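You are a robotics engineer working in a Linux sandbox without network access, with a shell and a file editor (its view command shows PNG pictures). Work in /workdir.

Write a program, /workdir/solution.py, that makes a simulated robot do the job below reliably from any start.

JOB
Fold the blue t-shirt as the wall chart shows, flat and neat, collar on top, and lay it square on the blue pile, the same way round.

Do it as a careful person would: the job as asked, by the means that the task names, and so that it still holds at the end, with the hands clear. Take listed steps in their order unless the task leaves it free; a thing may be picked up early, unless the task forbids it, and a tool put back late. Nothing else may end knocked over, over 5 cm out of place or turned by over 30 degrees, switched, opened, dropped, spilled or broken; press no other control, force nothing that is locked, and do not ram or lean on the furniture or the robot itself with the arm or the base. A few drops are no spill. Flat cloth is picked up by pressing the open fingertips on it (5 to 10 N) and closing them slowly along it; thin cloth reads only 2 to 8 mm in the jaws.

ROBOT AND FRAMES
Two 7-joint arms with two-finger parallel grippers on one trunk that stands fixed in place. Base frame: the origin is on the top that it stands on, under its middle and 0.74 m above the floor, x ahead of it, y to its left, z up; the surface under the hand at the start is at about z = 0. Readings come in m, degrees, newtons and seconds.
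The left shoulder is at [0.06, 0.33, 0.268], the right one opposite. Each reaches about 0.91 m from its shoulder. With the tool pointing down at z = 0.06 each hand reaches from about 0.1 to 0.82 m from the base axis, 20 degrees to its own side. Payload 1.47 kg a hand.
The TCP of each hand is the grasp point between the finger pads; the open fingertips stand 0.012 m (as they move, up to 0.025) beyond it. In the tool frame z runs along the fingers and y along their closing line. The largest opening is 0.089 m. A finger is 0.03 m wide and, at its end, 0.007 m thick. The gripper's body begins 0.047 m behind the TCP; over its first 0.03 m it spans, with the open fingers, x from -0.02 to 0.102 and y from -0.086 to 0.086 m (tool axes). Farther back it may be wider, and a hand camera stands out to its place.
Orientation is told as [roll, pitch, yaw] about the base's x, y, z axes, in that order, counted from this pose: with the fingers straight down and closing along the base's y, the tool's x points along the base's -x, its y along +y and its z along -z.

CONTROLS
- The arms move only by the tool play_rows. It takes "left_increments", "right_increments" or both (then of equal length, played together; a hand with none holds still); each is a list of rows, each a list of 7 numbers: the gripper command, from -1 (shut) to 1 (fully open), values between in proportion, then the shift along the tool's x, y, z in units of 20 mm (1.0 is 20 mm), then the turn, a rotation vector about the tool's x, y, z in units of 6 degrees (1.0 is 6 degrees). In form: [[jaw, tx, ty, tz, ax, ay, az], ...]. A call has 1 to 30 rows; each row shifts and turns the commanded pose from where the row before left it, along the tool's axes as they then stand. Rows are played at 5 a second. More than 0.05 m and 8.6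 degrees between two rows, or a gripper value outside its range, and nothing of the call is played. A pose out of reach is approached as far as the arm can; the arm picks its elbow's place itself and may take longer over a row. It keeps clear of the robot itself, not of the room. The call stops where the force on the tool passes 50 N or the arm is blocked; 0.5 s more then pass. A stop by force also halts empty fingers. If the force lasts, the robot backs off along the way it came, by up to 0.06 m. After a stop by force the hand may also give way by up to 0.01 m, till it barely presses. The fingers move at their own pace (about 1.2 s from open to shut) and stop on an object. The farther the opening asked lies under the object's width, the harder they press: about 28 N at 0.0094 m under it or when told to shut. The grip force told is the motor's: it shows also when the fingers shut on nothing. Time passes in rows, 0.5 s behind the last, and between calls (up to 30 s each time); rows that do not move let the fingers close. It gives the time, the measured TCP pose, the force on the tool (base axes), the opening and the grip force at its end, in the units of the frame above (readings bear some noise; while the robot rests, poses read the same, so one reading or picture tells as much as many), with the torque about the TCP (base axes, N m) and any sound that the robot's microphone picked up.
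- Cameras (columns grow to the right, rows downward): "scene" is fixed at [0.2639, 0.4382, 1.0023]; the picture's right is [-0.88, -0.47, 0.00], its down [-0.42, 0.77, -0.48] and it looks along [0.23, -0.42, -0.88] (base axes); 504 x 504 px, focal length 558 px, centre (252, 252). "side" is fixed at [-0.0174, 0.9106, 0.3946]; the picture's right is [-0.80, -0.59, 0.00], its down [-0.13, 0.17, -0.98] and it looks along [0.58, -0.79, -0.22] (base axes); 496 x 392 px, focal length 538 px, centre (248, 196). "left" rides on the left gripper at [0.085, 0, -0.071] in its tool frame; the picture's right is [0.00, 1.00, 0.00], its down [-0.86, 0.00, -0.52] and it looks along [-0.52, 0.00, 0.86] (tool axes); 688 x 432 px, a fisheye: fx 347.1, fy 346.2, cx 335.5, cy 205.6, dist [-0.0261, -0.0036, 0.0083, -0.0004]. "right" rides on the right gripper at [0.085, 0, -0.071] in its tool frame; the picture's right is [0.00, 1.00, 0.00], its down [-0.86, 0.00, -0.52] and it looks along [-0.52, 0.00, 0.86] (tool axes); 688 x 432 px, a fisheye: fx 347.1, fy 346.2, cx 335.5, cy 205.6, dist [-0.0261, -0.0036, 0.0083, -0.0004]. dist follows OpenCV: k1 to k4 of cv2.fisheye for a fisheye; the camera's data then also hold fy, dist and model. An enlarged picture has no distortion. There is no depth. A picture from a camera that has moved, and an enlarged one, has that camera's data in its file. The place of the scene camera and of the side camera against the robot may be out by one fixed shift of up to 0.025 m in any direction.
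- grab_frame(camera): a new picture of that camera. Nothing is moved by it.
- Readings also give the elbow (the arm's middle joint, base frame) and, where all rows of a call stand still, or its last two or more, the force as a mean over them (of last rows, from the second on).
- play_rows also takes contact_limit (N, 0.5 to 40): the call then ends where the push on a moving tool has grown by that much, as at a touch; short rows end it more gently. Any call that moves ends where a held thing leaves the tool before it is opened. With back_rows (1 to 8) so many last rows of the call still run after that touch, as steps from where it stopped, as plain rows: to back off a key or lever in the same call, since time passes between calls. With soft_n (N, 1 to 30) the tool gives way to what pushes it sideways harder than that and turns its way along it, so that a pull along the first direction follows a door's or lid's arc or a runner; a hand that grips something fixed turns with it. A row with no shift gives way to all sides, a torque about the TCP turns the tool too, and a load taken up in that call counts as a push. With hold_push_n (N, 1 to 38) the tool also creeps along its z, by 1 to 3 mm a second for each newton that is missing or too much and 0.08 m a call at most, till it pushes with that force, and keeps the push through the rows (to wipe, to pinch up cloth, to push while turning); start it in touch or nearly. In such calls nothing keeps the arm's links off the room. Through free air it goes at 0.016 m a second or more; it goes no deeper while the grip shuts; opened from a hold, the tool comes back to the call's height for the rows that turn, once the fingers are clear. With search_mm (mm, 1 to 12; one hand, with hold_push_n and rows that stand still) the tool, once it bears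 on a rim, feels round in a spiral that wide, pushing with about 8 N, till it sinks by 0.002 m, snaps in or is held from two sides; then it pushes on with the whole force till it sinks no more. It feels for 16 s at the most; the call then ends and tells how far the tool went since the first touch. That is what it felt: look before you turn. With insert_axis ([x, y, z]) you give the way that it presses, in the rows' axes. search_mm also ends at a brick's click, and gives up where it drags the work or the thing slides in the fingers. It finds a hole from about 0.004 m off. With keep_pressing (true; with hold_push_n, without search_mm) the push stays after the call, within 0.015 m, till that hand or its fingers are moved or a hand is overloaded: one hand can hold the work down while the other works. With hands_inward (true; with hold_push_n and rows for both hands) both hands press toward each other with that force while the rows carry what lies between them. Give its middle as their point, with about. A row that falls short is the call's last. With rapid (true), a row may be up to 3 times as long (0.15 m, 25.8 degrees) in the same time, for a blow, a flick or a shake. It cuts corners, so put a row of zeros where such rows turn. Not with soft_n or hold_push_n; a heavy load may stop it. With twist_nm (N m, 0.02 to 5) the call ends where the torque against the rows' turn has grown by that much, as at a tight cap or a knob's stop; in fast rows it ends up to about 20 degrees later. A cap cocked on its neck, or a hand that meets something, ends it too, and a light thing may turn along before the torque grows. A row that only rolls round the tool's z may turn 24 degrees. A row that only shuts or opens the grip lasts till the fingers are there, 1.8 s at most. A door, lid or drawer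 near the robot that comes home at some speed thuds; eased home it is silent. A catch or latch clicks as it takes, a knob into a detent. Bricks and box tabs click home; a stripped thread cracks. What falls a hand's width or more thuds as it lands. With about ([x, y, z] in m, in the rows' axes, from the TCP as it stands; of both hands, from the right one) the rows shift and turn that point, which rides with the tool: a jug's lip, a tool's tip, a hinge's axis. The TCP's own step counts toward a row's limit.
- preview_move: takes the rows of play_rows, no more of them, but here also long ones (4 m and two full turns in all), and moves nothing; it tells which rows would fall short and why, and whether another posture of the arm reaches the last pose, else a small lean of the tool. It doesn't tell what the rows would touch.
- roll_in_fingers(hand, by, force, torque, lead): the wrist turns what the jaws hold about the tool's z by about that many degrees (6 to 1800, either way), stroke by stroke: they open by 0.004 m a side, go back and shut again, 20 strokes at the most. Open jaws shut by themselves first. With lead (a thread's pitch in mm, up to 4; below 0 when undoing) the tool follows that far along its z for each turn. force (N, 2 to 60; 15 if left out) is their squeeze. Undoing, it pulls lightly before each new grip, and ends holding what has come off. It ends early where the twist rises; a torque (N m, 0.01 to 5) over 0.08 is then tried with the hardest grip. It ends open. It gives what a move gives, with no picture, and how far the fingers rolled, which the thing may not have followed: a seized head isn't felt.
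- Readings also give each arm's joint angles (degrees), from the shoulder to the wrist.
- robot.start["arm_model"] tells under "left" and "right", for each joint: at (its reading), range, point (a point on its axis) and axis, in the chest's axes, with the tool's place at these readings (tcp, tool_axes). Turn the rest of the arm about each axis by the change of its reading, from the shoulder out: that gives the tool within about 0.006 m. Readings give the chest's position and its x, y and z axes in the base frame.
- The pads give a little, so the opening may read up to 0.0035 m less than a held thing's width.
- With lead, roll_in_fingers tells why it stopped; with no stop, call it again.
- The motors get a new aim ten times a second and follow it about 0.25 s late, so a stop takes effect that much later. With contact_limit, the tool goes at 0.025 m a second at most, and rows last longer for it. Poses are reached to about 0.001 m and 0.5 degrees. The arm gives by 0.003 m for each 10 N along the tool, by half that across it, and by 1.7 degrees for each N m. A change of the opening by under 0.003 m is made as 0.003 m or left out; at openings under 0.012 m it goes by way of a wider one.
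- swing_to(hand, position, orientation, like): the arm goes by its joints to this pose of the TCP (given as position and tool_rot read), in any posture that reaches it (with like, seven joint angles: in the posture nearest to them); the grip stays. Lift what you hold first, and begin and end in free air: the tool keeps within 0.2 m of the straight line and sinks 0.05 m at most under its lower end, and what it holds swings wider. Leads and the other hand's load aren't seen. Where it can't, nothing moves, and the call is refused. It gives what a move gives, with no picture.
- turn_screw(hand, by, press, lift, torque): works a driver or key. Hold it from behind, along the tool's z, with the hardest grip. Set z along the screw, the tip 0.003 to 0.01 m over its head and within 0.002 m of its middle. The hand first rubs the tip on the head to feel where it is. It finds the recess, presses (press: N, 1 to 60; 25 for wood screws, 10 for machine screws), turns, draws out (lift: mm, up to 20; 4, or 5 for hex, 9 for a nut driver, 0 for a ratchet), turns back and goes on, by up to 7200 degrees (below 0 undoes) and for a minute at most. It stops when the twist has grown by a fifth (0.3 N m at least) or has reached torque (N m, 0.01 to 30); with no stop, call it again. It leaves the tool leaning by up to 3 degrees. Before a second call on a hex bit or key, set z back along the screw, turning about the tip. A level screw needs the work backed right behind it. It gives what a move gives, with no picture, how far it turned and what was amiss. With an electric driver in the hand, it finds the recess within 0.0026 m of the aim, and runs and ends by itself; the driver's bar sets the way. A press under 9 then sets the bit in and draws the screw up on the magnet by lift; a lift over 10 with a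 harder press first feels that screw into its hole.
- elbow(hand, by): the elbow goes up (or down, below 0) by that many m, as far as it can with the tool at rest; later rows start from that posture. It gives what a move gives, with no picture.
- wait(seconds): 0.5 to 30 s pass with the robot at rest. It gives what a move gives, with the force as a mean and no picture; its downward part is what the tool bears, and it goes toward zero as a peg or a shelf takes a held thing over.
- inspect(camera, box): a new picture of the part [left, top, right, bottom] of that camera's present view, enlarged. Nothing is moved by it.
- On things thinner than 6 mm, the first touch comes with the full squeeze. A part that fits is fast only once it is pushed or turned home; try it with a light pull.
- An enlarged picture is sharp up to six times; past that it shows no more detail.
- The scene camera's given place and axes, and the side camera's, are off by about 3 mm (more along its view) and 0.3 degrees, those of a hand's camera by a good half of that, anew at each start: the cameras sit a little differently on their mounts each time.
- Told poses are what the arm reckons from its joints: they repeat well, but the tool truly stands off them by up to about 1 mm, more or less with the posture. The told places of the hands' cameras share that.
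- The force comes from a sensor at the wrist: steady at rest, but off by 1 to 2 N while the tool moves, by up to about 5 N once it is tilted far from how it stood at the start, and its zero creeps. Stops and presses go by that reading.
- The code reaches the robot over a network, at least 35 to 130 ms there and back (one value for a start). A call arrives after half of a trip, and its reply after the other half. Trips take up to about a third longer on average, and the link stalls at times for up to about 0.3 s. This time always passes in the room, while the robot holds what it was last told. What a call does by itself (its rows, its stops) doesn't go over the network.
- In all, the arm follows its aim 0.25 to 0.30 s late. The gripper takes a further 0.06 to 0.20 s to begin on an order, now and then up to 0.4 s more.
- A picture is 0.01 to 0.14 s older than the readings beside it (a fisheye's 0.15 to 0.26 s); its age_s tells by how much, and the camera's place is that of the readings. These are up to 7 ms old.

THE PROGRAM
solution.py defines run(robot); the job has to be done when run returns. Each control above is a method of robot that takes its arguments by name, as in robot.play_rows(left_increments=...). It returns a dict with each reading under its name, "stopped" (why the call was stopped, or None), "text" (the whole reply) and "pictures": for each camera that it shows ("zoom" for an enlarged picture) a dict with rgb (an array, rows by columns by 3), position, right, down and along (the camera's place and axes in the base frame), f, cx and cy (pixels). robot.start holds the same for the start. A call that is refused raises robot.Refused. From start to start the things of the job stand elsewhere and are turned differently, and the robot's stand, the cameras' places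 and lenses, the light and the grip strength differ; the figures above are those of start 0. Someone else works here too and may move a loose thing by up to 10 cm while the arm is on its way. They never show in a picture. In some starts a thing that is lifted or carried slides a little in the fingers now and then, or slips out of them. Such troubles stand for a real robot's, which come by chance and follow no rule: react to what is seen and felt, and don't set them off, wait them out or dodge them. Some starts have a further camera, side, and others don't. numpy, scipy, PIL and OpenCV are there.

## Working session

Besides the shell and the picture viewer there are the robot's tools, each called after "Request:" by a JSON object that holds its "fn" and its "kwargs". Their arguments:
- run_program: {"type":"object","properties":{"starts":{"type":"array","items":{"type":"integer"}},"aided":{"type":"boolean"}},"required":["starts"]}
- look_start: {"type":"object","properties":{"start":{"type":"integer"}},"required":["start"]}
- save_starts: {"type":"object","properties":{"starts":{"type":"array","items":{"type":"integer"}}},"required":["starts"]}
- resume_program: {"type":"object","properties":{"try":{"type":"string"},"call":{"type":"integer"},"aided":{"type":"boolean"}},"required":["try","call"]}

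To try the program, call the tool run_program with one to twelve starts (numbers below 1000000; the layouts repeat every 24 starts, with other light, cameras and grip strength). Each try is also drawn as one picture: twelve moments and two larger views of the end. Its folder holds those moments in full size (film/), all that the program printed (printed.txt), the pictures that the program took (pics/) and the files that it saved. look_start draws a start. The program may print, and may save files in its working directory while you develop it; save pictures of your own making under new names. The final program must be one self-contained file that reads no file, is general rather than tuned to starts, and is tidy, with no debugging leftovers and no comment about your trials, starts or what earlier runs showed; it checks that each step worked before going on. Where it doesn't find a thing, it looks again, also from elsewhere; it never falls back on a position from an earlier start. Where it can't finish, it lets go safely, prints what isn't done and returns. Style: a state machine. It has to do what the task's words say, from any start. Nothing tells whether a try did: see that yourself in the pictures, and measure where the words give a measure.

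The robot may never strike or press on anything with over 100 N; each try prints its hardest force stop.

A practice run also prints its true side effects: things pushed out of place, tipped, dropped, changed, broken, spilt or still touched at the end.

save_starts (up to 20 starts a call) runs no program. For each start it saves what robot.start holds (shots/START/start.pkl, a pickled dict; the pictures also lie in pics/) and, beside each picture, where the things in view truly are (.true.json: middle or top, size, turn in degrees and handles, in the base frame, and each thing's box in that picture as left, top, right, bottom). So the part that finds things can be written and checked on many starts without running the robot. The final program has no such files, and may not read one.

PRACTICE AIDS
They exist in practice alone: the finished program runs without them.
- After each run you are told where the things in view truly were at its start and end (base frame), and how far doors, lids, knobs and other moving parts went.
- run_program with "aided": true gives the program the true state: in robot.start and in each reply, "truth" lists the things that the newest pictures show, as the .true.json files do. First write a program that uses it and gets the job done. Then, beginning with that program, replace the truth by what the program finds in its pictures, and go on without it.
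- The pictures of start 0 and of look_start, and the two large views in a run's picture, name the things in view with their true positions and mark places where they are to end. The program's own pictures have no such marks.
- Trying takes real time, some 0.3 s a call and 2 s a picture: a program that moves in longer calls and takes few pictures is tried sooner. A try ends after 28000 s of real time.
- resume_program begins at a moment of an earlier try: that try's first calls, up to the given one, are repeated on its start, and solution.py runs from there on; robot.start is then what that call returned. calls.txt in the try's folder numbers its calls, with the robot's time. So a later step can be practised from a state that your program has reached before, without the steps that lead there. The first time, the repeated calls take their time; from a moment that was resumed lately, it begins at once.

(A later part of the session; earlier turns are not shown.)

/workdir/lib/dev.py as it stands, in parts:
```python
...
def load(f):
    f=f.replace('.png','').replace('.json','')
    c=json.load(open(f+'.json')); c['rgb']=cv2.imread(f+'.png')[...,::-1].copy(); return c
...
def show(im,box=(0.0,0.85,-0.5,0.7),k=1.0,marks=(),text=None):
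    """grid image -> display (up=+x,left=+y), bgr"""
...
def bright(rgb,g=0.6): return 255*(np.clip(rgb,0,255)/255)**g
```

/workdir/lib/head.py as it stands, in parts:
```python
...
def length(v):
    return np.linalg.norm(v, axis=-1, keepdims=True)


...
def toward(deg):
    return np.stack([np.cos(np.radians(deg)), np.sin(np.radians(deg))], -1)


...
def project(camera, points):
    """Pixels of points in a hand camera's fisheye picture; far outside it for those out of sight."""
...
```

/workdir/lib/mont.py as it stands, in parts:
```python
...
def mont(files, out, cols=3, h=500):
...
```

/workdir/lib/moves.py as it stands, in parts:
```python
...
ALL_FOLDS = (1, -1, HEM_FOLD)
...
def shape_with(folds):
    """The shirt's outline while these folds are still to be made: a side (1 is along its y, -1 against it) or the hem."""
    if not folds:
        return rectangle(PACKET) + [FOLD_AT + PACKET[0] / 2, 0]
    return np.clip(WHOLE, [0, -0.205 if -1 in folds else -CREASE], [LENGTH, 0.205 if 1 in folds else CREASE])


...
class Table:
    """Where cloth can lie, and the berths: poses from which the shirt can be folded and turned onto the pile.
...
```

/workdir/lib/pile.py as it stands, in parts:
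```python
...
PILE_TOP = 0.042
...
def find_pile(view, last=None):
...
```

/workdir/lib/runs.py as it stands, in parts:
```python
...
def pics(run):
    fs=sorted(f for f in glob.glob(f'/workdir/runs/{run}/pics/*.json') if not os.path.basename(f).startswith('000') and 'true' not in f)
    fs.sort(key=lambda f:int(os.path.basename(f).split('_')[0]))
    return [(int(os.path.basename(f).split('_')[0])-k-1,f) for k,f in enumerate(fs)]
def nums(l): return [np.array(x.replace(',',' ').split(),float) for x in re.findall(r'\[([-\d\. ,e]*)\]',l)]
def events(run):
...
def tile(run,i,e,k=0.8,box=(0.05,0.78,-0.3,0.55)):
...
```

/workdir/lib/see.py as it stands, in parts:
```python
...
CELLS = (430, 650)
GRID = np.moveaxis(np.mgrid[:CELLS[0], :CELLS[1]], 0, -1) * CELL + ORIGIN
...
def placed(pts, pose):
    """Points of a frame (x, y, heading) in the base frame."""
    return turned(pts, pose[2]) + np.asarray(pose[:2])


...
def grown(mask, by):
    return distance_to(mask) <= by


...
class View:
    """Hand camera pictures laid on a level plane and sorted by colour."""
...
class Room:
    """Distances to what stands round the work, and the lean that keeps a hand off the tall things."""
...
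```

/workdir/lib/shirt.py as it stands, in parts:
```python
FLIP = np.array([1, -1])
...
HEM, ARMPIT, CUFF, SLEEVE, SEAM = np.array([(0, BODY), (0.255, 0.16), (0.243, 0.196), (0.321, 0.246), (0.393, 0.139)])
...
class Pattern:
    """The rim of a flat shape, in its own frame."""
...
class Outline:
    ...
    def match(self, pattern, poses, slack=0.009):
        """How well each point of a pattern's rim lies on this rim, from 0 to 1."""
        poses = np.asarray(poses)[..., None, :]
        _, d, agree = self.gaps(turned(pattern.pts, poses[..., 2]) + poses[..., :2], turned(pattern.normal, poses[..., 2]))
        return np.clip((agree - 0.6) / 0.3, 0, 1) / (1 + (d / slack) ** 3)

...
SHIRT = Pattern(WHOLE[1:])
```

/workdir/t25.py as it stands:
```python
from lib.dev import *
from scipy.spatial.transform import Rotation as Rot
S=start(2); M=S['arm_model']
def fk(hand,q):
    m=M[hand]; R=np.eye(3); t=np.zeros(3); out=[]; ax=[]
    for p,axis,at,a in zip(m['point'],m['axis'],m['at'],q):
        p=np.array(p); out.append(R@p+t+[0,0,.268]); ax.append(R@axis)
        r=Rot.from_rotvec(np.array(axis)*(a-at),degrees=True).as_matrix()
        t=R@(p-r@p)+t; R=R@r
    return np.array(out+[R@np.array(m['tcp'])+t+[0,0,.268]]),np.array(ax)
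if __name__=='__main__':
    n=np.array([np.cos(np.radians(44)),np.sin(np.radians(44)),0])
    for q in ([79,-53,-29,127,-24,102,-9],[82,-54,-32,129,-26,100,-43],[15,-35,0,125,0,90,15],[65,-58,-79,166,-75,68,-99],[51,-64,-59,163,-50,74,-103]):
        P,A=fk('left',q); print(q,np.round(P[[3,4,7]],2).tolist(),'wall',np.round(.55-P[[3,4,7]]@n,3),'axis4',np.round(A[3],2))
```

```bash
cd /workdir; cat lib/dev.py lib/runs.py t.py; cat t6.py; cat lib/mock.py
```

```text
import json,pickle,sys,glob,os
for _f in ('head','see','shirt','pile','kin','moves','arms'): exec(open(f'/workdir/lib/{_f}.py').read())
from lib.mont import mont
def load(f):
    f=f.replace('.png','').replace('.json','')
    c=json.load(open(f+'.json')); c['rgb']=cv2.imread(f+'.png')[...,::-1].copy(); return c
def start(s): return pickle.load(open(f'/workdir/shots/{s}/start.pkl','rb'))
def truth(s): return json.load(open(f'/workdir/shots/{s}/pics/000_scene.true.json'))['things']
def show(im,box=(0.0,0.85,-0.5,0.7),k=1.0,marks=(),text=None):
    """grid image -> display (up=+x,left=+y), bgr"""
    i0,j0=cell(np.array([box[0],box[2]])); i1,j1=cell(np.array([box[1],box[3]]))
    o=cv2.resize(np.ascontiguousarray(np.clip(im,0,255).astype(np.uint8)[i0:i1,j0:j1][::-1,::-1,::-1]),None,fx=k,fy=k,interpolation=cv2.INTER_CUBIC if k>=1 else cv2.INTER_AREA)
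    for pts,col in marks:
        for p in np.atleast_2d(pts):
            cv2.circle(o,(int(((j1-1)-(p[1]-ORIGIN[1])/CELL+.5)*k),int(((i1-1)-(p[0]-ORIGIN[0])/CELL+.5)*k)),(0 if k<1.2 else 1) if np.ndim(pts)>1 else 3,col,-1)
    for n,t in enumerate((text or '').split('\n')): cv2.putText(o,t,(3,14+15*n),0,0.45,(0,0,255),1)
    return o
SURVEYS=[0,1,2,4,6,8,11,16,19,20,21,22]
def survey(s):
    if s not in SURVEYS: return [load(f) for f in looks(f'008_start{s}')[0]]
    return [load(f'/workdir/runs/007_start{s}/pics/{n}') for n in ('005_left','008_left','006_right','009_right')]
import re,ast
def looks(run):
    fs=sorted(glob.glob(f'/workdir/runs/{run}/pics/*_left.json')+glob.glob(f'/workdir/runs/{run}/pics/*_right.json'))
    hi=[f for f in fs if not os.path.basename(f).startswith('000') and json.load(open(f))['position'][2]>0.4]
    return [(hi[i],hi[i+1]) for i in range(0,len(hi)-1,2)]
def looklines(run):
    out=[]
    for l in open(f'/workdir/runs/{run}/log.txt'):
        if l.startswith('LOOK'):
            m=re.search(r'(\[\[.*\]\]) (\[.*\]) (\S+) (\S+)',l)
            out.append((np.array(ast.literal_eval(m[1])),np.array(ast.literal_eval(m[2])),float(m[3])) if m else None)
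    return out
def bright(rgb,g=0.6): return 255*(np.clip(rgb,0,255)/255)**g
from lib.dev import *
def pics(run):
    fs=sorted(f for f in glob.glob(f'/workdir/runs/{run}/pics/*.json') if not os.path.basename(f).startswith('000') and 'true' not in f)
    fs.sort(key=lambda f:int(os.path.basename(f).split('_')[0]))
    return [(int(os.path.basename(f).split('_')[0])-k-1,f) for k,f in enumerate(fs)]
def nums(l): return [np.array(x.replace(',',' ').split(),float) for x in re.findall(r'\[([-\d\. ,e]*)\]',l)]
def events(run):
    P=pics(run); out=[]; n=0; k=0
    for l in open(f'/workdir/runs/{run}/log.txt'):
        if l[0]=='#': n=int(l.split()[0][1:]); k+=l.split()[3].endswith('/pictures')
        if l.startswith(('LOOK','END')):
            m=re.search(r'(\[\[.*\]\]) (\[.*\]) (\S+) (\S+)',l) if l[0]=='L' else None
            T=(np.array(ast.literal_eval(m[1])),np.array(ast.literal_eval(m[2])),float(m[3]),float(m[4])) if m else None
            if l[0]=='E':
                t=[t for t in ast.literal_eval(l[4:]) if t['name']=='blue t-shirt']
                if t: t=t[0]; T=(np.array(t['own_corners']),np.array(t['neck']),t['lies_open'],t['top_z'])
            out.append(dict(n=n,pair=[f for c,f in P[k-2:k]],T=T,lines=[l],calls=[],pile=nums(l)[0] if l[0]=='L' else out[-1]['pile']))
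        elif out: out[-1]['calls' if l[0]=='#' else 'lines'].append(l); 
    return out
def tile(run,i,e,k=0.8,box=(0.05,0.78,-0.3,0.55)):
    v=View([load(f) for f in e['pair']]); T=e['T']
    marks=[(T[0][0],(0,0,255)),(T[0][1],(0,0,255)),(T[0][2],(0,255,0)),(T[0][3],(0,255,0)),(T[1],(0,255,255))] if T else []
    marks=[(p[:2],c) for p,c in marks]; a=[]; sc=''
    for l in e['lines']:
        w=l.split()
        if w[0]=='JUDGE': sc=w[1][:4]
        if w[0] in('RELAY','FOLD'): a.append(' '.join(w[1:2]) if w[0]=='RELAY' else 'F'+w[1])
        elif w[0] in('STRING','DRAW','TURN','SHIFT','LOST','MISSED','MISHAP'): a.append(w[0][:4])
    for l in e['calls']:
        if '/take' in l or ' take ' in l:
            for m in re.finditer(r'\| [lr] \[([^\]]*)\] \[[^\]]*\] F\[[^\]]*\] w([\d\.]+)',l):
                p=np.array(m[1].split(),float)
                if float(m[2])<20 and p[2]<0.08: marks.append((p[:2],(255,255,255)))
    return show(bright(v.rgb),box=box,k=k,marks=marks,text=f'{run[9:]} i{i} #{e["n"]} {sc}\n'+' '.join(a))
from lib.runs import *
# t.py RUN out start[:first[:last]] ...
ims=[]; k=float(os.environ.get('K',0.75)); cols=int(os.environ.get('C',6))
for a in sys.argv[3:]:
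    w=a.split(':'); run=f'{sys.argv[1]}_start{w[0]}'; E=list(enumerate(events(run)))
    if len(w)>1: E=E[int(w[1]):int(w[2])+1 if len(w)>2 else None]
    ims+=[tile(run,i,e,k) for i,e in E]
mont(ims,f'v/{sys.argv[2]}.png',cols,ims[0].shape[0])
import sys,os,time
from lib.mock import *
from lib.dev import *
def test(n):
    P=program(); S={}
    look=P.Job.look
    def mylook(self,over,*a):
        f1=sys._getframe(1); f2=f1.f_back; last=self.done[-1]; name=f1.f_code.co_name; S['ink']=None
        if name=='lay':
            fr=f1.f_locals['frame']
            if last=='string': poly=placed([(-0.02,-0.02),(0.25,-0.07),(0.44,-0.03),(0.46,0.0),(0.25,0.07),(-0.02,0.02)],fr)
            elif last=='spread':
                h=Hold(np.array([0.02,0.14]),np.array([0.32,-0.225])); q=h(resample(WHOLE,0.01))
                if h(np.array([[LENGTH,0]]))[0,0]<0: q[:,0]*=-1
                q[:,0]=np.maximum(q[:,0],-0.01); poly=placed(q*[1,1 if n%2 else -1],fr)
            else:
                pose,up=f2.f_locals['expected']; pose=pose+[.005,-.004,1.5]
                poly=placed(shape_with(ALL_FOLDS) if last=='hem' else np.minimum(WHOLE,[0.33,1]) if last=='top' else WHOLE,pose)
                if up: S['ink']=pose
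        elif name in('fold_side','draw','fold_hem'): poly=placed(shape_with(self.folds),self.pose)
        else: poly=S.get('poly')
        S['poly']=poly
        look(self,over,*a)
        if S['ink'] is not None: self.view.gold=filled(placed(rectangle([.05,.09])+WORD,S['ink']))
    P.Job.look=mylook; P.Job.follow_pile=lambda self,p:None
    fp=P.find_pile; true=find_pile(View(survey(n)[:2],0.04)); P.find_pile=lambda v,l=None:true.copy()
    if os.path.exists('log.txt'): os.remove('log.txt')
    t=time.time(); M=Mock(n,lambda M:S['poly'])
    try: P.run(M)
    except Exception: pass
    print('=====',n,round(time.time()-t),'s',round(M.t),'sim')
    L=[l for l in open('log.txt') if not l.startswith(('#','LOOK','END'))]
    if len(sys.argv)==2: print(''.join(re.sub(' +',' ',l)[:200].rstrip()+'\n' for l in L[:70]))
    else:
        out=[]
        for l in L:
            w=l.split(); g=re.findall(r'\[[^\]]*\]',l)
            if not w: continue
            if w[0]=='STRING': out.append('str')
            elif w[0]=='RELAY': out.append(w[1]+(g[2] if w[1][-1]=='*' else ''))
            elif w[0]=='FOLD': out.append(' '.join(w[1:4 if w[1]=='side' else 2]))
            elif w[0] in('DRAW','SHIFT'): out.append(l.strip())
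            elif w[0] in('TURN','UNFINISHED','ONPILE'): out.append(w[0])
            elif w[0] in('Traceback',): out.append(''.join(L[-5:]))
        print(re.sub(' +',' ',' | '.join(out[:22])).replace(' 0.',' .').replace('-0.','-.').replace('[0.','[.'),flush=True)
d=f'/tmp/mock{os.getpid()}'; os.makedirs(d,exist_ok=True); os.chdir(d)
for n in sys.argv[1:]: test(int(n))
"""kinematic mock: perfect arms, synthetic pictures; scripted shirt shapes"""
import numpy as np, cv2, json, sys, importlib.util
from scipy.spatial.transform import Rotation as Rot
from lib import dev as D
class Mock:
    class Refused(Exception): pass
    def __init__(s, n, shapes):
        s.start=D.start(n); s.start['truth']=D.truth(n); s.shapes=shapes; s.k=-1; s.t=0; s.n=n
        s.p={h:np.array(s.start[h+'_position'],float) for h in D.HANDS}
        s.R={h:Rot.from_euler('xyz',s.start[h+'_tool_rot'],degrees=True).as_matrix()@np.diag([-1.,1,-1]) for h in D.HANDS}
        s.j7={h:s.start[h+'_joint angles'][6] for h in D.HANDS}; s.w={h:.0888 for h in D.HANDS}
        v=D.View(D.survey(n)[:2]); s.bg=v.rgb.copy(); s.bare=np.median(v.rgb[v.bare],0)
        s.bg[(D.GRID[...,1]<-0.4)&(D.GRID[...,0]<0.5)]=s.bare
        s.sv=D.survey(n)
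        T=[t for t in D.truth(n) if t['name']=='blue t-shirt'][0]; s.heap=D.length(D.GRID-T['centre'][:2])[...,0]<0.135
        s.dropped=[]
    def tw(s,h):
        R=s.R[h]; lean=D.unit(R[:2,2])*np.degrees(np.arctan2(np.hypot(*R[:2,2]),-R[2,2])); return D.heading(D.leaned(R[:,0],-lean))-D.heading(s.p[h]-0.25*R[:,2]-D.SHOULDER[h])
    def rep(s):
        r={'time':s.t,'stopped':None,'text':''}
        for h in D.HANDS:
            r[h+'_position']=s.p[h].tolist(); r[h+'_tool_rot']=Rot.from_matrix(s.R[h]@np.diag([-1.,1,-1])).as_euler('xyz',degrees=True).tolist()
            r[h+'_opening']=max(s.w[h],.003); r[h+'_joint angles']=[20,-44,0,124,0,99,s.j7[h]]; r[h+'_wrist_force']=[0,0,0]
        return r
    def play_rows(s,**kw):
        n=set(); opened=[]
        for h in D.HANDS:
            rows=kw.get(h+'_increments')
            if rows is None: continue
            json.dumps(rows); n.add(len(rows)); assert 1<=len(rows)<=30
            for r in rows:
                r=np.array(r); assert -1<=r[0]<=1 and np.linalg.norm(r[1:4])*.02<=.05,r
                assert np.linalg.norm(r[4:])*6<=(24 if not r[1:6].any() else 8.6),r
                a=s.tw(h); s.p[h]=s.p[h]+s.R[h]@r[1:4]*.02; s.R[h]=s.R[h]@Rot.from_rotvec(r[4:]*6,degrees=True).as_matrix()
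                s.j7[h]+=D.SIDE[h]*D.wrap(s.tw(h)-a)
                pass
                w=(r[0]+1)/2*.0888
                if s.w[h]<.001<w: opened.append(h)
                s.w[h]=w
        assert len(n)==1; s.t+=n.pop()*.2+.6
        if opened: s.k+=1; s.dropped=[s.p[h][:2].copy() for h in opened]
        return s.rep()
    def swing_to(s,hand,position,orientation,like):
        json.dumps([position,orientation,like]); assert abs(like[6])<175,like
        s.p[hand]=np.array(position); s.R[hand]=Rot.from_euler('xyz',orientation,degrees=True).as_matrix()@np.diag([-1.,1,-1]); s.j7[hand]=like[6]; s.t+=3; return s.rep()
    def preview_move(s,**kw):
        json.dumps(kw); assert len({len(v) for v in kw.values()})==1
        return {'stopped':None,'text':'every row is in reach','pictures':{}}
    def grab_frame(s,camera):
        if camera=='side': raise s.Refused()
        h=camera; c=dict(s.sv[0]); R=s.R[h]; c.update(position=s.p[h]+R@[.085,0,-.071],right=R@[0,1,0],down=R@[-.856,0,-.517],along=R@[-.517,0,.856])
        top=s.bg.copy()
        if s.k>=0:
            top[s.heap]=s.bare; top[D.filled(s.shapes(s))]=(25,35,90)
        u,v=np.meshgrid(np.arange(688.),np.arange(432.)); x=(u-c['cx'])/c['f']; y=(v-c['cy'])/c['fy']; rd=np.hypot(x,y); th=rd.copy()
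        for _ in range(4): th=rd/np.polyval([*c['dist'][::-1],1],th**2)
        d=np.stack([x*np.sin(th)/(rd+1e-9),y*np.sin(th)/(rd+1e-9),np.cos(th)],-1)@np.array([c['right'],c['down'],c['along']])
        P=c['position']+d*(-c['position'][2]/np.minimum(d[...,2:],-1e-3)); ij=((P[...,:2]-D.ORIGIN)/D.CELL).astype(np.float32)
        c['rgb']=cv2.remap(top.astype(np.uint8),ij[...,1],ij[...,0],cv2.INTER_LINEAR)
        return dict(s.rep(),pictures={h:c})
def program():
    spec=importlib.util.spec_from_file_location('sol','/workdir/solution.py'); m=importlib.util.module_from_spec(spec); spec.loader.exec_module(m); return m
```

```bash
cd /workdir; export OMP_NUM_THREADS=1; time python3 t28.py 2>&1 | grep -A2 -E "^02" | cut -c1-260
```

```text
020_start73 #96 transfer/let_go left was blocked (hand on something outside)
     l [ 33 -34 -55 166 -28  69 -23] elbow[-0.03, 0.44, 0.53] cornerw0.100 wrist[0.25, 0.41, 0.32]w0.080 backw0.042 flangew0.080 tcp[0.2, 0.38, 0.07]
     r [ 59  24  34 117  -7  58 127] elbow[0.12, -0.18, 0.52] wrist[0.07, 0.11, 0.32] tcp[0.03, 0.12, 0.07]
020_start73 #119 transfer/let_go left was blocked (hand on something outside)
     l [ 33 -28 -60 168 -35  48 -23] elbow[-0.01, 0.43, 0.54] cornerw0.095 wrist[0.24, 0.42, 0.29]w0.083 backw0.038 flangew0.059 tcp[0.25, 0.39, 0.04]w0.090
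     r [ 50  48   1  90 -14  15 166] elbow[0.22, -0.14, 0.43] wrist[0.4, 0.09, 0.22] flangew0.095 tcp[0.51, 0.23, 0.04]w0.027
020_start73 #320 transfer/take right e
     l [  2 -27 -15 169  18  58  37] elbow[-0.03, 0.35, 0.55] wrist[0.24, 0.37, 0.33] backw0.050 flangew0.095 tcp[0.25, 0.29, 0.08]
     r [ 37  49  12  70 -13  62 -98] elbow[0.26, -0.17, 0.42] wrist[0.49, 0.08, 0.33] backw0.073 flangew0.073 tcp[0.54, 0.13, 0.08]w0.072
020_start73 #322 recover/let_go left was blocked
     l [  0 -30 -15 166  15  65  39] elbow[-0.04, 0.34, 0.55] wrist[0.25, 0.38, 0.35] backw0.041 flangew0.087 tcp[0.25, 0.3, 0.11]
     r [ 37  47  13  68 -13  66 -98] elbow[0.25, -0.17, 0.43] wrist[0.48, 0.08, 0.36] backw0.073 flangew0.072 tcp[0.54, 0.14, 0.11]w0.072
020_start73 #358 pictures/rest left was blocked (forearm on something outside)
     l [-40  22  67 122 -27  52   2] elbow[0.19, 0.38, 0.53] wrist[0.44, 0.19, 0.38]w0.100 backw0.097 flangew0.095 tcp[0.5, 0.14, 0.13]w0.094
     r [-88 -61 132  53  41  79  95] elbow[0.09, -0.06, 0.38] wrist[0.25, 0.26, 0.38] tcp[0.29, 0.32, 0.13]
020_start74 #79 transfer/carry left was blocked (forearm on something outside)
     l [ 82 -68   2 150   3  99  22] j3w0.060 elbow[0.02, 0.58, 0.43]w0.058 cornerw0.062 wrist[0.06, 0.25, 0.55] tcp[0.06, 0.18, 0.3]
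     r [ 21 -36  32 130  17  84 106] elbow[-0.08, -0.35, 0.53] wrist[0.15, -0.09, 0.56] tcp[0.2, -0.04, 0.31]
020_start74 #151 transfer/let_go left was blocked (forearm on something outside)
     l [ 68 -37 -78 164 -61  42 -22] elbow[0.04, 0.5, 0.51]w0.074 cornerw0.039 midw0.087 wrist[0.28, 0.37, 0.28]w0.095 backw0.098 flangew0.096 tcp[0.34, 0.31, 0.04]w0.095
     r [ 99  28 -10 115   7  38 151] elbow[0.04, -0.15, 0.5] wrist[0.06, 0.12, 0.28] tcp[0.07, 0.2, 0.03]
020_start78 #279 transfer/let_go left was blocked (arm near the other arm)
     l [ -8   8  -7 132   2  54   2] elbow[0.15, 0.35, 0.55] wrist[0.42, 0.42, 0.34] tcp[0.43, 0.43, 0.08]
     r [ 71  57  11  57 -25  60  70] elbow[0.14, -0.07, 0.38] wrist[0.21, 0.27, 0.32] tcp[0.27, 0.37, 0.09]
020_start88 #162 transfer/let_go left was blocked (arm near the other arm)
     l [ -5 -17   1 172 -38  20 -29] elbow[0.02, 0.33, 0.56] wrist[0.24, 0.34, 0.29] flangew0.095 tcp[0.34, 0.36, 0.05]w0.058
     r [ 52  31  47 120 -33  44  90] elbow[0.14, -0.16, 0.5] wrist[0.04, 0.1, 0.29] tcp[-0.0, 0.16, 0.05]
020_start88 #238 transfer/carry left was blocked (forearm on something outside)
     l [ 69 -67 -26 137 -32 118 -76] j3w0.082 elbow[-0.01, 0.57, 0.43]w0.082 cornerw0.078 midw0.083 wrist[0.21, 0.35, 0.59] tcp[0.25, 0.36, 0.33]
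     r [ 23   0  68  99   0  81 122] elbow[0.06, -0.28, 0.56] wrist[0.05, 0.07, 0.58] tcp[0.05, 0.15, 0.34]
real	0m2.821s
user	0m2.523s
sys	0m0.284s
```

```bash
cd /workdir; export OMP_NUM_THREADS=1; cat > t29.py <<'E'
from lib.runs import *
def real(run):
    P=pics(run); sv=[load(f) for c,f in P[:4]]
    bare,blue=np.zeros((2,*CELLS),bool); pile=None
    for k in (0,2):
        v=View(sv[k:k+2]); eye=np.array(sv[k+1]['position']); bare|=v.bare; blue|=v.cloth&grown(v.bare&(length(GRID-eye[:2])[...,0]<.33),.12)
        pile=find_pile(View(sv[k:k+2],PILE_TOP-.002),pile)
    return View(sv[:2]),Room(bare,blue),pile
if __name__=='__main__':
  ims=[]
  for run in sys.argv[1:]:
    L,room,pile=real(run); T=Table(room,pile); B,W=T.berths[ALL_FOLDS]
    im=bright(L.rgb); im[room.from_tall<0]*=.5; im[(room.free<0)&(room.from_tall>0)]*=[1,.7,.7]
    ims.append(show(im,box=(0,.85,-.5,.7),k=.8,text=run,marks=[(placed(SHIRT.pts,B[0]),(0,0,255)),(placed(Pattern(shape_with(())).pts,T.berths[()][0][0]),(0,160,0))]))
  mont(ims,'v/a.png',2,ims[0].shape[0])
E
python3 t29.py 020_start73 020_start80 020_start83 020_start88
```

```text
(no output)
```

View /workdir/v/a.png

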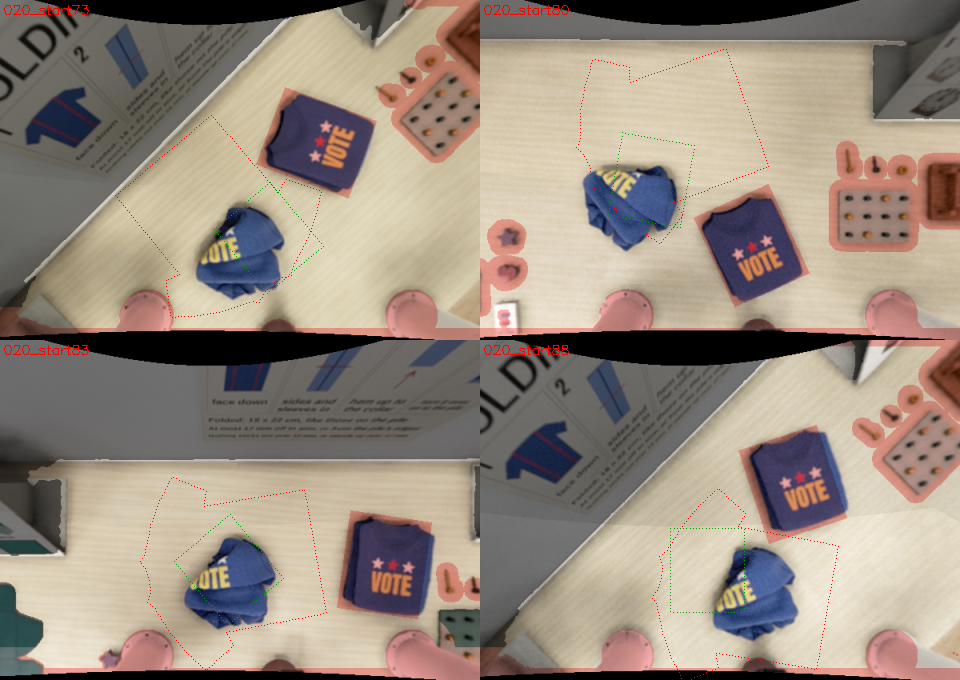

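```bash
cd /workdir; export OMP_NUM_THREADS=1; cat > t30.py <<'E'
from lib.runs import *
# before/after of every lay whose name matches
pat=sys.argv[2]; ims=[]
for a in sys.argv[3:]:
    run=f'{sys.argv[1]}_start{a}'; E=events(run)
    for i,e in enumerate(E[:-1]):
        for l in e['lines']:
            if re.match(pat,l):
                ims+=[tile(run,i,e,.7,box=(0,.76,-.3,.55)),tile(run,i+1,E[i+1],.7,box=(0,.76,-.3,.55))]; print(run,i,re.sub(' +',' ',l)[:150].strip())
mont(ims,'v/a.png',6,ims[0].shape[0])
E
python3 t30.py 020 'RELAY hem' 73 88 83 80 81 94
```

```text
020_start73 8 RELAY hem* [ 0.051 -0.113] [ 0.267 -0.178] [ 0.405 0.245 215.676] -0.25 expect (array([ 0.44, 0.27, -140. ]), np.False_) turns [[-17.0, -3.0, 1.0], [-
020_start88 11 RELAY hem* [ 0.358 -0.241] [ 0.099 -0.198] [ 0.209 -0.195 77.894] -0.216 expect (array([ 0.2 , -0.25, 90. ]), np.False_) turns [[-9.0, 0.0, 0.0], [-12
020_start83 7 RELAY hem* [ 0.387 -0.118] [ 0.111 -0.075] [ 0.219 -0.112 88.824] -0.03 expect (array([ 0.22, -0.13, 90. ]), np.False_) turns [[-99.0, 0.0, 0.0], [70.
020_start83 12 RELAY hem* [ 0.431 -0.071] [ 0.157 -0.093] [ 0.3 -0.091 88.95 ] -0.006 expect (array([ 0.3 , -0.11, 90. ]), np.False_) turns [[-175.0, 0.0, 0.0], [-1.
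020_start80 4 RELAY hem* [0.391 0.454] [0.2 0.254] [ 0.574 -0.05 99.513] -0.048 expect (array([ 0.58, -0.07, 100. ]), np.False_) turns [[-44.0, 0.0, 0.0], [-80.0, 2
020_start80 15 RELAY hem* [0.324 0.429] [0.397 0.167] [ 0.571 -0.072 108.518] -0.033 expect (array([ 0.58, -0.09, 110. ]), np.False_) turns [[-74.0, 0.0, 0.0], [-161
020_start81 9 RELAY hem* [0.311 0.234] [ 0.322 -0.04 ] [ 0.617 0.111 177.364] -0.0 expect (array([ 0.64, 0.11, -180. ]), np.False_) turns [[-88.0, -0.0, 4.0], [-93.
020_start81 11 RELAY hem* [0.286 0.214] [ 0.29 -0.067] [ 0.62 0.111 178.94 ] -0.005 expect (array([ 0.64, 0.11, -180. ]), np.False_) turns [[-89.0, -0.0, 8.0], [-91.
020_start94 8 RELAY hem* [0.539 0.294] [0.485 0.029] [ 0.531 0.211 177.211] -0.079 expect (array([ 0.58, 0.21, -170. ]), np.False_) turns [[-102.0, 0.0, 0.0], [-93.
020_start94 11 RELAY hem* [0.543 0.287] [0.517 0.02 ] [ 0.526 0.152 173.764] -0.079 expect (array([ 0.56, 0.15, -180. ]), np.False_) turns [[84.0, 0.0, 0.0], [84.0,
```

View /workdir/v/a.png

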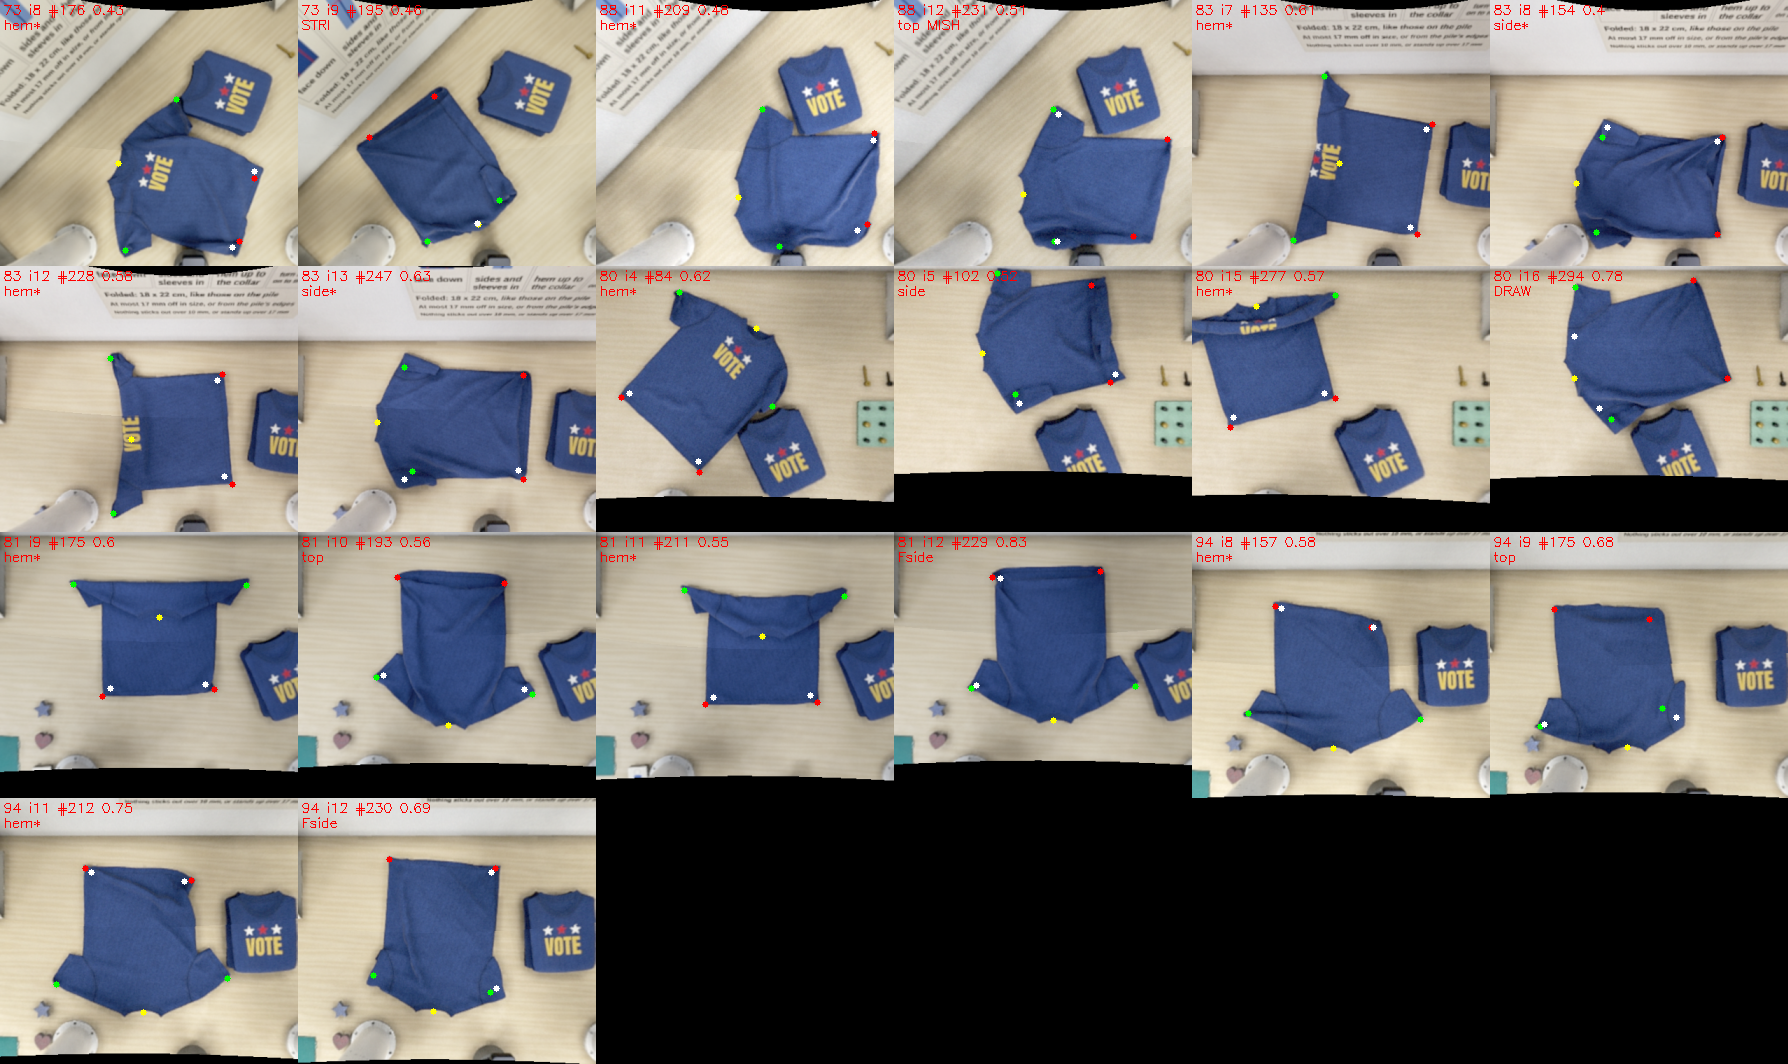

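```bash
cd /workdir; export OMP_NUM_THREADS=1; cat > t31.py <<'E'
from lib.runs import *
for d in sorted(glob.glob('runs/018_*')+glob.glob('runs/020_*')):
    run=d[5:]; E=events(run)
    for i,e in enumerate(E[:-1]):
        for l in e['lines']:
            if re.match(r'RELAY \w+\*',l):
                j=[x for x in E[i+1]['lines'] if x.startswith('JUDGE')]; nx=[x.split()[:2] for x in E[i+1]['lines'] if re.match('RELAY|FOLD|DRAW|STRING',x)]
                if j and 'parts' in j[0]:
                    n=nums(j[0]); T=E[i+1]['T']
                    print(run[:3],run[9:],i+1,l.split()[1],j[0].split()[1],'up' if ' up ' in j[0] else 'dn',n[1],'hem',np.round([np.linalg.norm(n[2]-HEM),np.linalg.norm(n[3]-HEM*FLIP)],3),'slv',np.round([n[4][1],n[5][1]],2),T and T[2:],nx[:1] and nx[0][0]+(' '+nx[0][1] if nx[0][0]=='RELAY' else ''))
E
python3 t31.py
```

```text
020 72 6 side* 0.64 up [0.41 0.58 0.96 0.86] hem [0.063 0.014] slv [ 0.25 -0.25] (0.92, 0.031) RELAY side*
020 72 7 side* 0.66 dn [0.03 0.57 0.69 0.95] hem [0.102 0.056] slv [ 0.25 -0.25] (0.85, 0.043) RELAY top
020 72 9 hem* 0.81 dn [0.96 0.97 0.99 0.96] hem [0.013 0.003] slv [ 0.24 -0.19] (0.96, 0.019) FOLD
020 73 9 hem* 0.46 dn [0.96 0.94 0.95 0.06] hem [0.012 0.007] slv [ 0.14 -0.16] (0.78, 0.043) STRING
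020 73 17 side* 0.59 dn [0.98 0.99 0.99 0.  ] hem [0.007 0.005] slv [ 0.24 -0.24] (0.73, 0.037) RELAY top
020 74 8 side* 0.62 dn [0.94 0.96 0.97 0.  ] hem [0.01  0.005] slv [ 0.25 -0.25] (0.77, 0.025) RELAY top
020 74 10 hem* 0.84 dn [0.98 0.99 0.96 1.  ] hem [0.004 0.011] slv [ 0.23 -0.25] (0.99, 0.027) FOLD
020 75 5 side* 0.67 up [1.   1.   1.   0.02] hem [0.004 0.002] slv [ 0.25 -0.24] (0.85, 0.035) RELAY side*
020 75 6 side* 0.79 dn [0.77 0.7  0.96 0.89] hem [0.016 0.003] slv [ 0.24 -0.24] (0.95, 0.026) FOLD
020 78 11 side* 0.79 dn [0.91 0.99 0.94 0.85] hem [0.006 0.011] slv [ 0.25 -0.21] (0.93, 0.027) FOLD
020 80 5 hem* 0.52 dn [0.01 0.71 0.63 0.95] hem [0.047 0.046] slv [ 0.18 -0.23] (0.81, 0.032) RELAY side
020 80 7 side* 0.27 dn [0.55 0.62 0.58 0.08] hem [0.08  0.006] slv [ 0.16 -0.1 ] (0.59, 0.041) RELAY top
020 80 16 hem* 0.78 dn [0.96 0.96 0.76 0.96] hem [0.008 0.011] slv [ 0.19 -0.25] (0.94, 0.023) DRAW
020 81 6 side* 0.67 up [0.95 0.96 1.   0.32] hem [0.011 0.004] slv [ 0.24 -0.24] (0.92, 0.034) RELAY side*
020 81 7 side* 0.81 dn [0.55 0.7  0.98 0.99] hem [0.054 0.002] slv [ 0.24 -0.24] (0.95, 0.02) RELAY side*
020 81 8 side* 0.75 dn [0.52 0.61 0.99 0.96] hem [0.082 0.003] slv [ 0.26 -0.25] (0.94, 0.021) RELAY top
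020 81 10 hem* 0.56 dn [0.89 0.56 0.54 0.71] hem [0.02  0.018] slv [ 0.24 -0.21] (0.91, 0.028) RELAY top
020 81 12 hem* 0.83 dn [0.89 0.97 0.97 0.88] hem [0.01  0.009] slv [ 0.24 -0.24] (0.97, 0.019) FOLD
020 83 8 hem* 0.4 dn [0.32 0.06 0.89 0.92] hem [0.039 0.009] slv [ 0.16 -0.2 ] (0.8, 0.031) RELAY side*
020 83 9 side* 0.45 dn [0.53 0.85 0.18 0.32] hem [0.028 0.014] slv [ 0.25 -0.19] (0.85, 0.029) STRING
020 83 13 hem* 0.63 dn [0.96 0.6  0.96 0.88] hem [0.016 0.007] slv [ 0.19 -0.19] (0.91, 0.026) RELAY side*
020 83 14 side* 0.78 dn [0.96 0.97 0.95 0.96] hem [0.003 0.007] slv [ 0.19 -0.24] (0.94, 0.021) FOLD
020 85 5 side* 0.53 dn [0.24 0.08 0.83 0.99] hem [0.048 0.033] slv [ 0.24 -0.23] (0.88, 0.038) RELAY top
020 85 7 hem* 0.83 dn [0.96 1.   0.98 0.9 ] hem [0.004 0.005] slv [ 0.24 -0.2 ] (0.96, 0.033) FOLD
020 88 10 side* 0.62 dn [0.95 0.93 0.78 0.35] hem [0.009 0.011] slv [ 0.22 -0.24] (0.91, 0.033) RELAY side*
020 88 11 side* 0.48 dn [0.23 0.61 0.7  0.8 ] hem [0.068 0.01 ] slv [ 0.18 -0.25] (0.84, 0.047) RELAY hem*
020 88 12 hem* 0.51 dn [0.33 0.3  0.69 0.97] hem [0.064 0.009] slv [ 0.16 -0.25] (0.85, 0.045) RELAY top
020 91 5 side* 0.52 dn [0.99 1.   0.75 0.15] hem [0.001 0.004] slv [ 0.22 -0.16] (0.82, 0.051) RELAY top
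020 91 7 side* 0.62 up [0.95 0.99 0.96 0.  ] hem [0.006 0.008] slv [ 0.24 -0.24] (0.81, 0.031) RELAY side*
020 91 8 side* 0.74 dn [0.54 0.61 0.99 0.72] hem [0.057 0.006] slv [ 0.25 -0.24] (0.92, 0.024) RELAY top
020 91 10 hem* 0.76 dn [0.97 0.92 0.96 0.83] hem [0.01  0.006] slv [ 0.24 -0.23] (0.96, 0.022) FOLD
020 94 6 side* 0.51 dn [0.73 0.74 0.99 0.  ] hem [0.054 0.002] slv [ 0.24 -0.2 ] (0.72, 0.034) RELAY top
020 94 8 side* 0.58 dn [0.32 0.65 0.99 0.79] hem [0.064 0.001] slv [ 0.25 -0.25] (0.92, 0.039) RELAY hem*
020 94 9 hem* 0.68 dn [0.49 0.81 0.96 0.87] hem [0.043 0.011] slv [ 0.18 -0.25] (0.9, 0.023) RELAY top
020 94 11 side* 0.75 dn [0.74 0.68 1.   0.73] hem [0.04  0.005] slv [ 0.24 -0.25] (0.94, 0.025) RELAY hem*
020 94 12 hem* 0.69 dn [0.99 0.96 0.99 0.96] hem [0.005 0.003] slv [ 0.2 -0.2] (0.89, 0.033) FOLD
```

```bash
cd /workdir; export OMP_NUM_THREADS=1; cat > t32.py <<'E'
from lib.runs import *
ims=[]
for run,nrm,d in (('020_start83',0,.55),('020_start73',44,.55),('020_start94',0,.65)):
    c=load(pics(run)[0][1]); n=np.r_[toward(nrm),0]; t=np.r_[toward(nrm-90),0]
    s,z=np.meshgrid(np.linspace(-.45,.3,1200),np.linspace(.16,0,256))
    P=n*d+s[...,None]*t+z[...,None]*[0,0,1]
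    uv=project(c,P).astype(np.float32); ims.append(cv2.remap(c['rgb'][...,::-1].copy(),uv[...,0],uv[...,1],cv2.INTER_CUBIC))
cv2.imwrite('v/a.png',np.vstack(ims))
E
python3 t32.py; grep -h "^END" runs/020_*/log.txt | head -1 | cut -c1-1500
```

```text
END [{'name': 'blue t-shirt', 'centre': [0.396, -0.076, 0.056], 'corners': [[0.276, -0.105, 0.055], [0.446, -0.202, 0.063], [0.522, -0.044, 0.047], [0.357, 0.045, 0.059]], 'top_z': 0.079, 'own_corners': [[0.486, -0.084, 0.046], [0.452, -0.183, 0.047], [0.437, -0.05, 0.068], [0.443, -0.112, 0.063]], 'lies_open': 0.27, 'neck': [0.493, -0.127, 0.043]}, {'name': 'folded blue t-shirt', 'centre': [0.416, -0.092, 0.031], 'size': [0.189, 0.229, 0.021], 'yaw': -121.0, 'tilt': 0, 'foot_top_z': [0.021, 0.042]}, {'name': 'folded blue t-shirt', 'centre': [0.424, -0.09, 0.01], 'size': [0.189, 0.229, 0.021], 'yaw': -124.0, 'tilt': 0, 'foot_top_z': [-0.002, 0.022]}]
```

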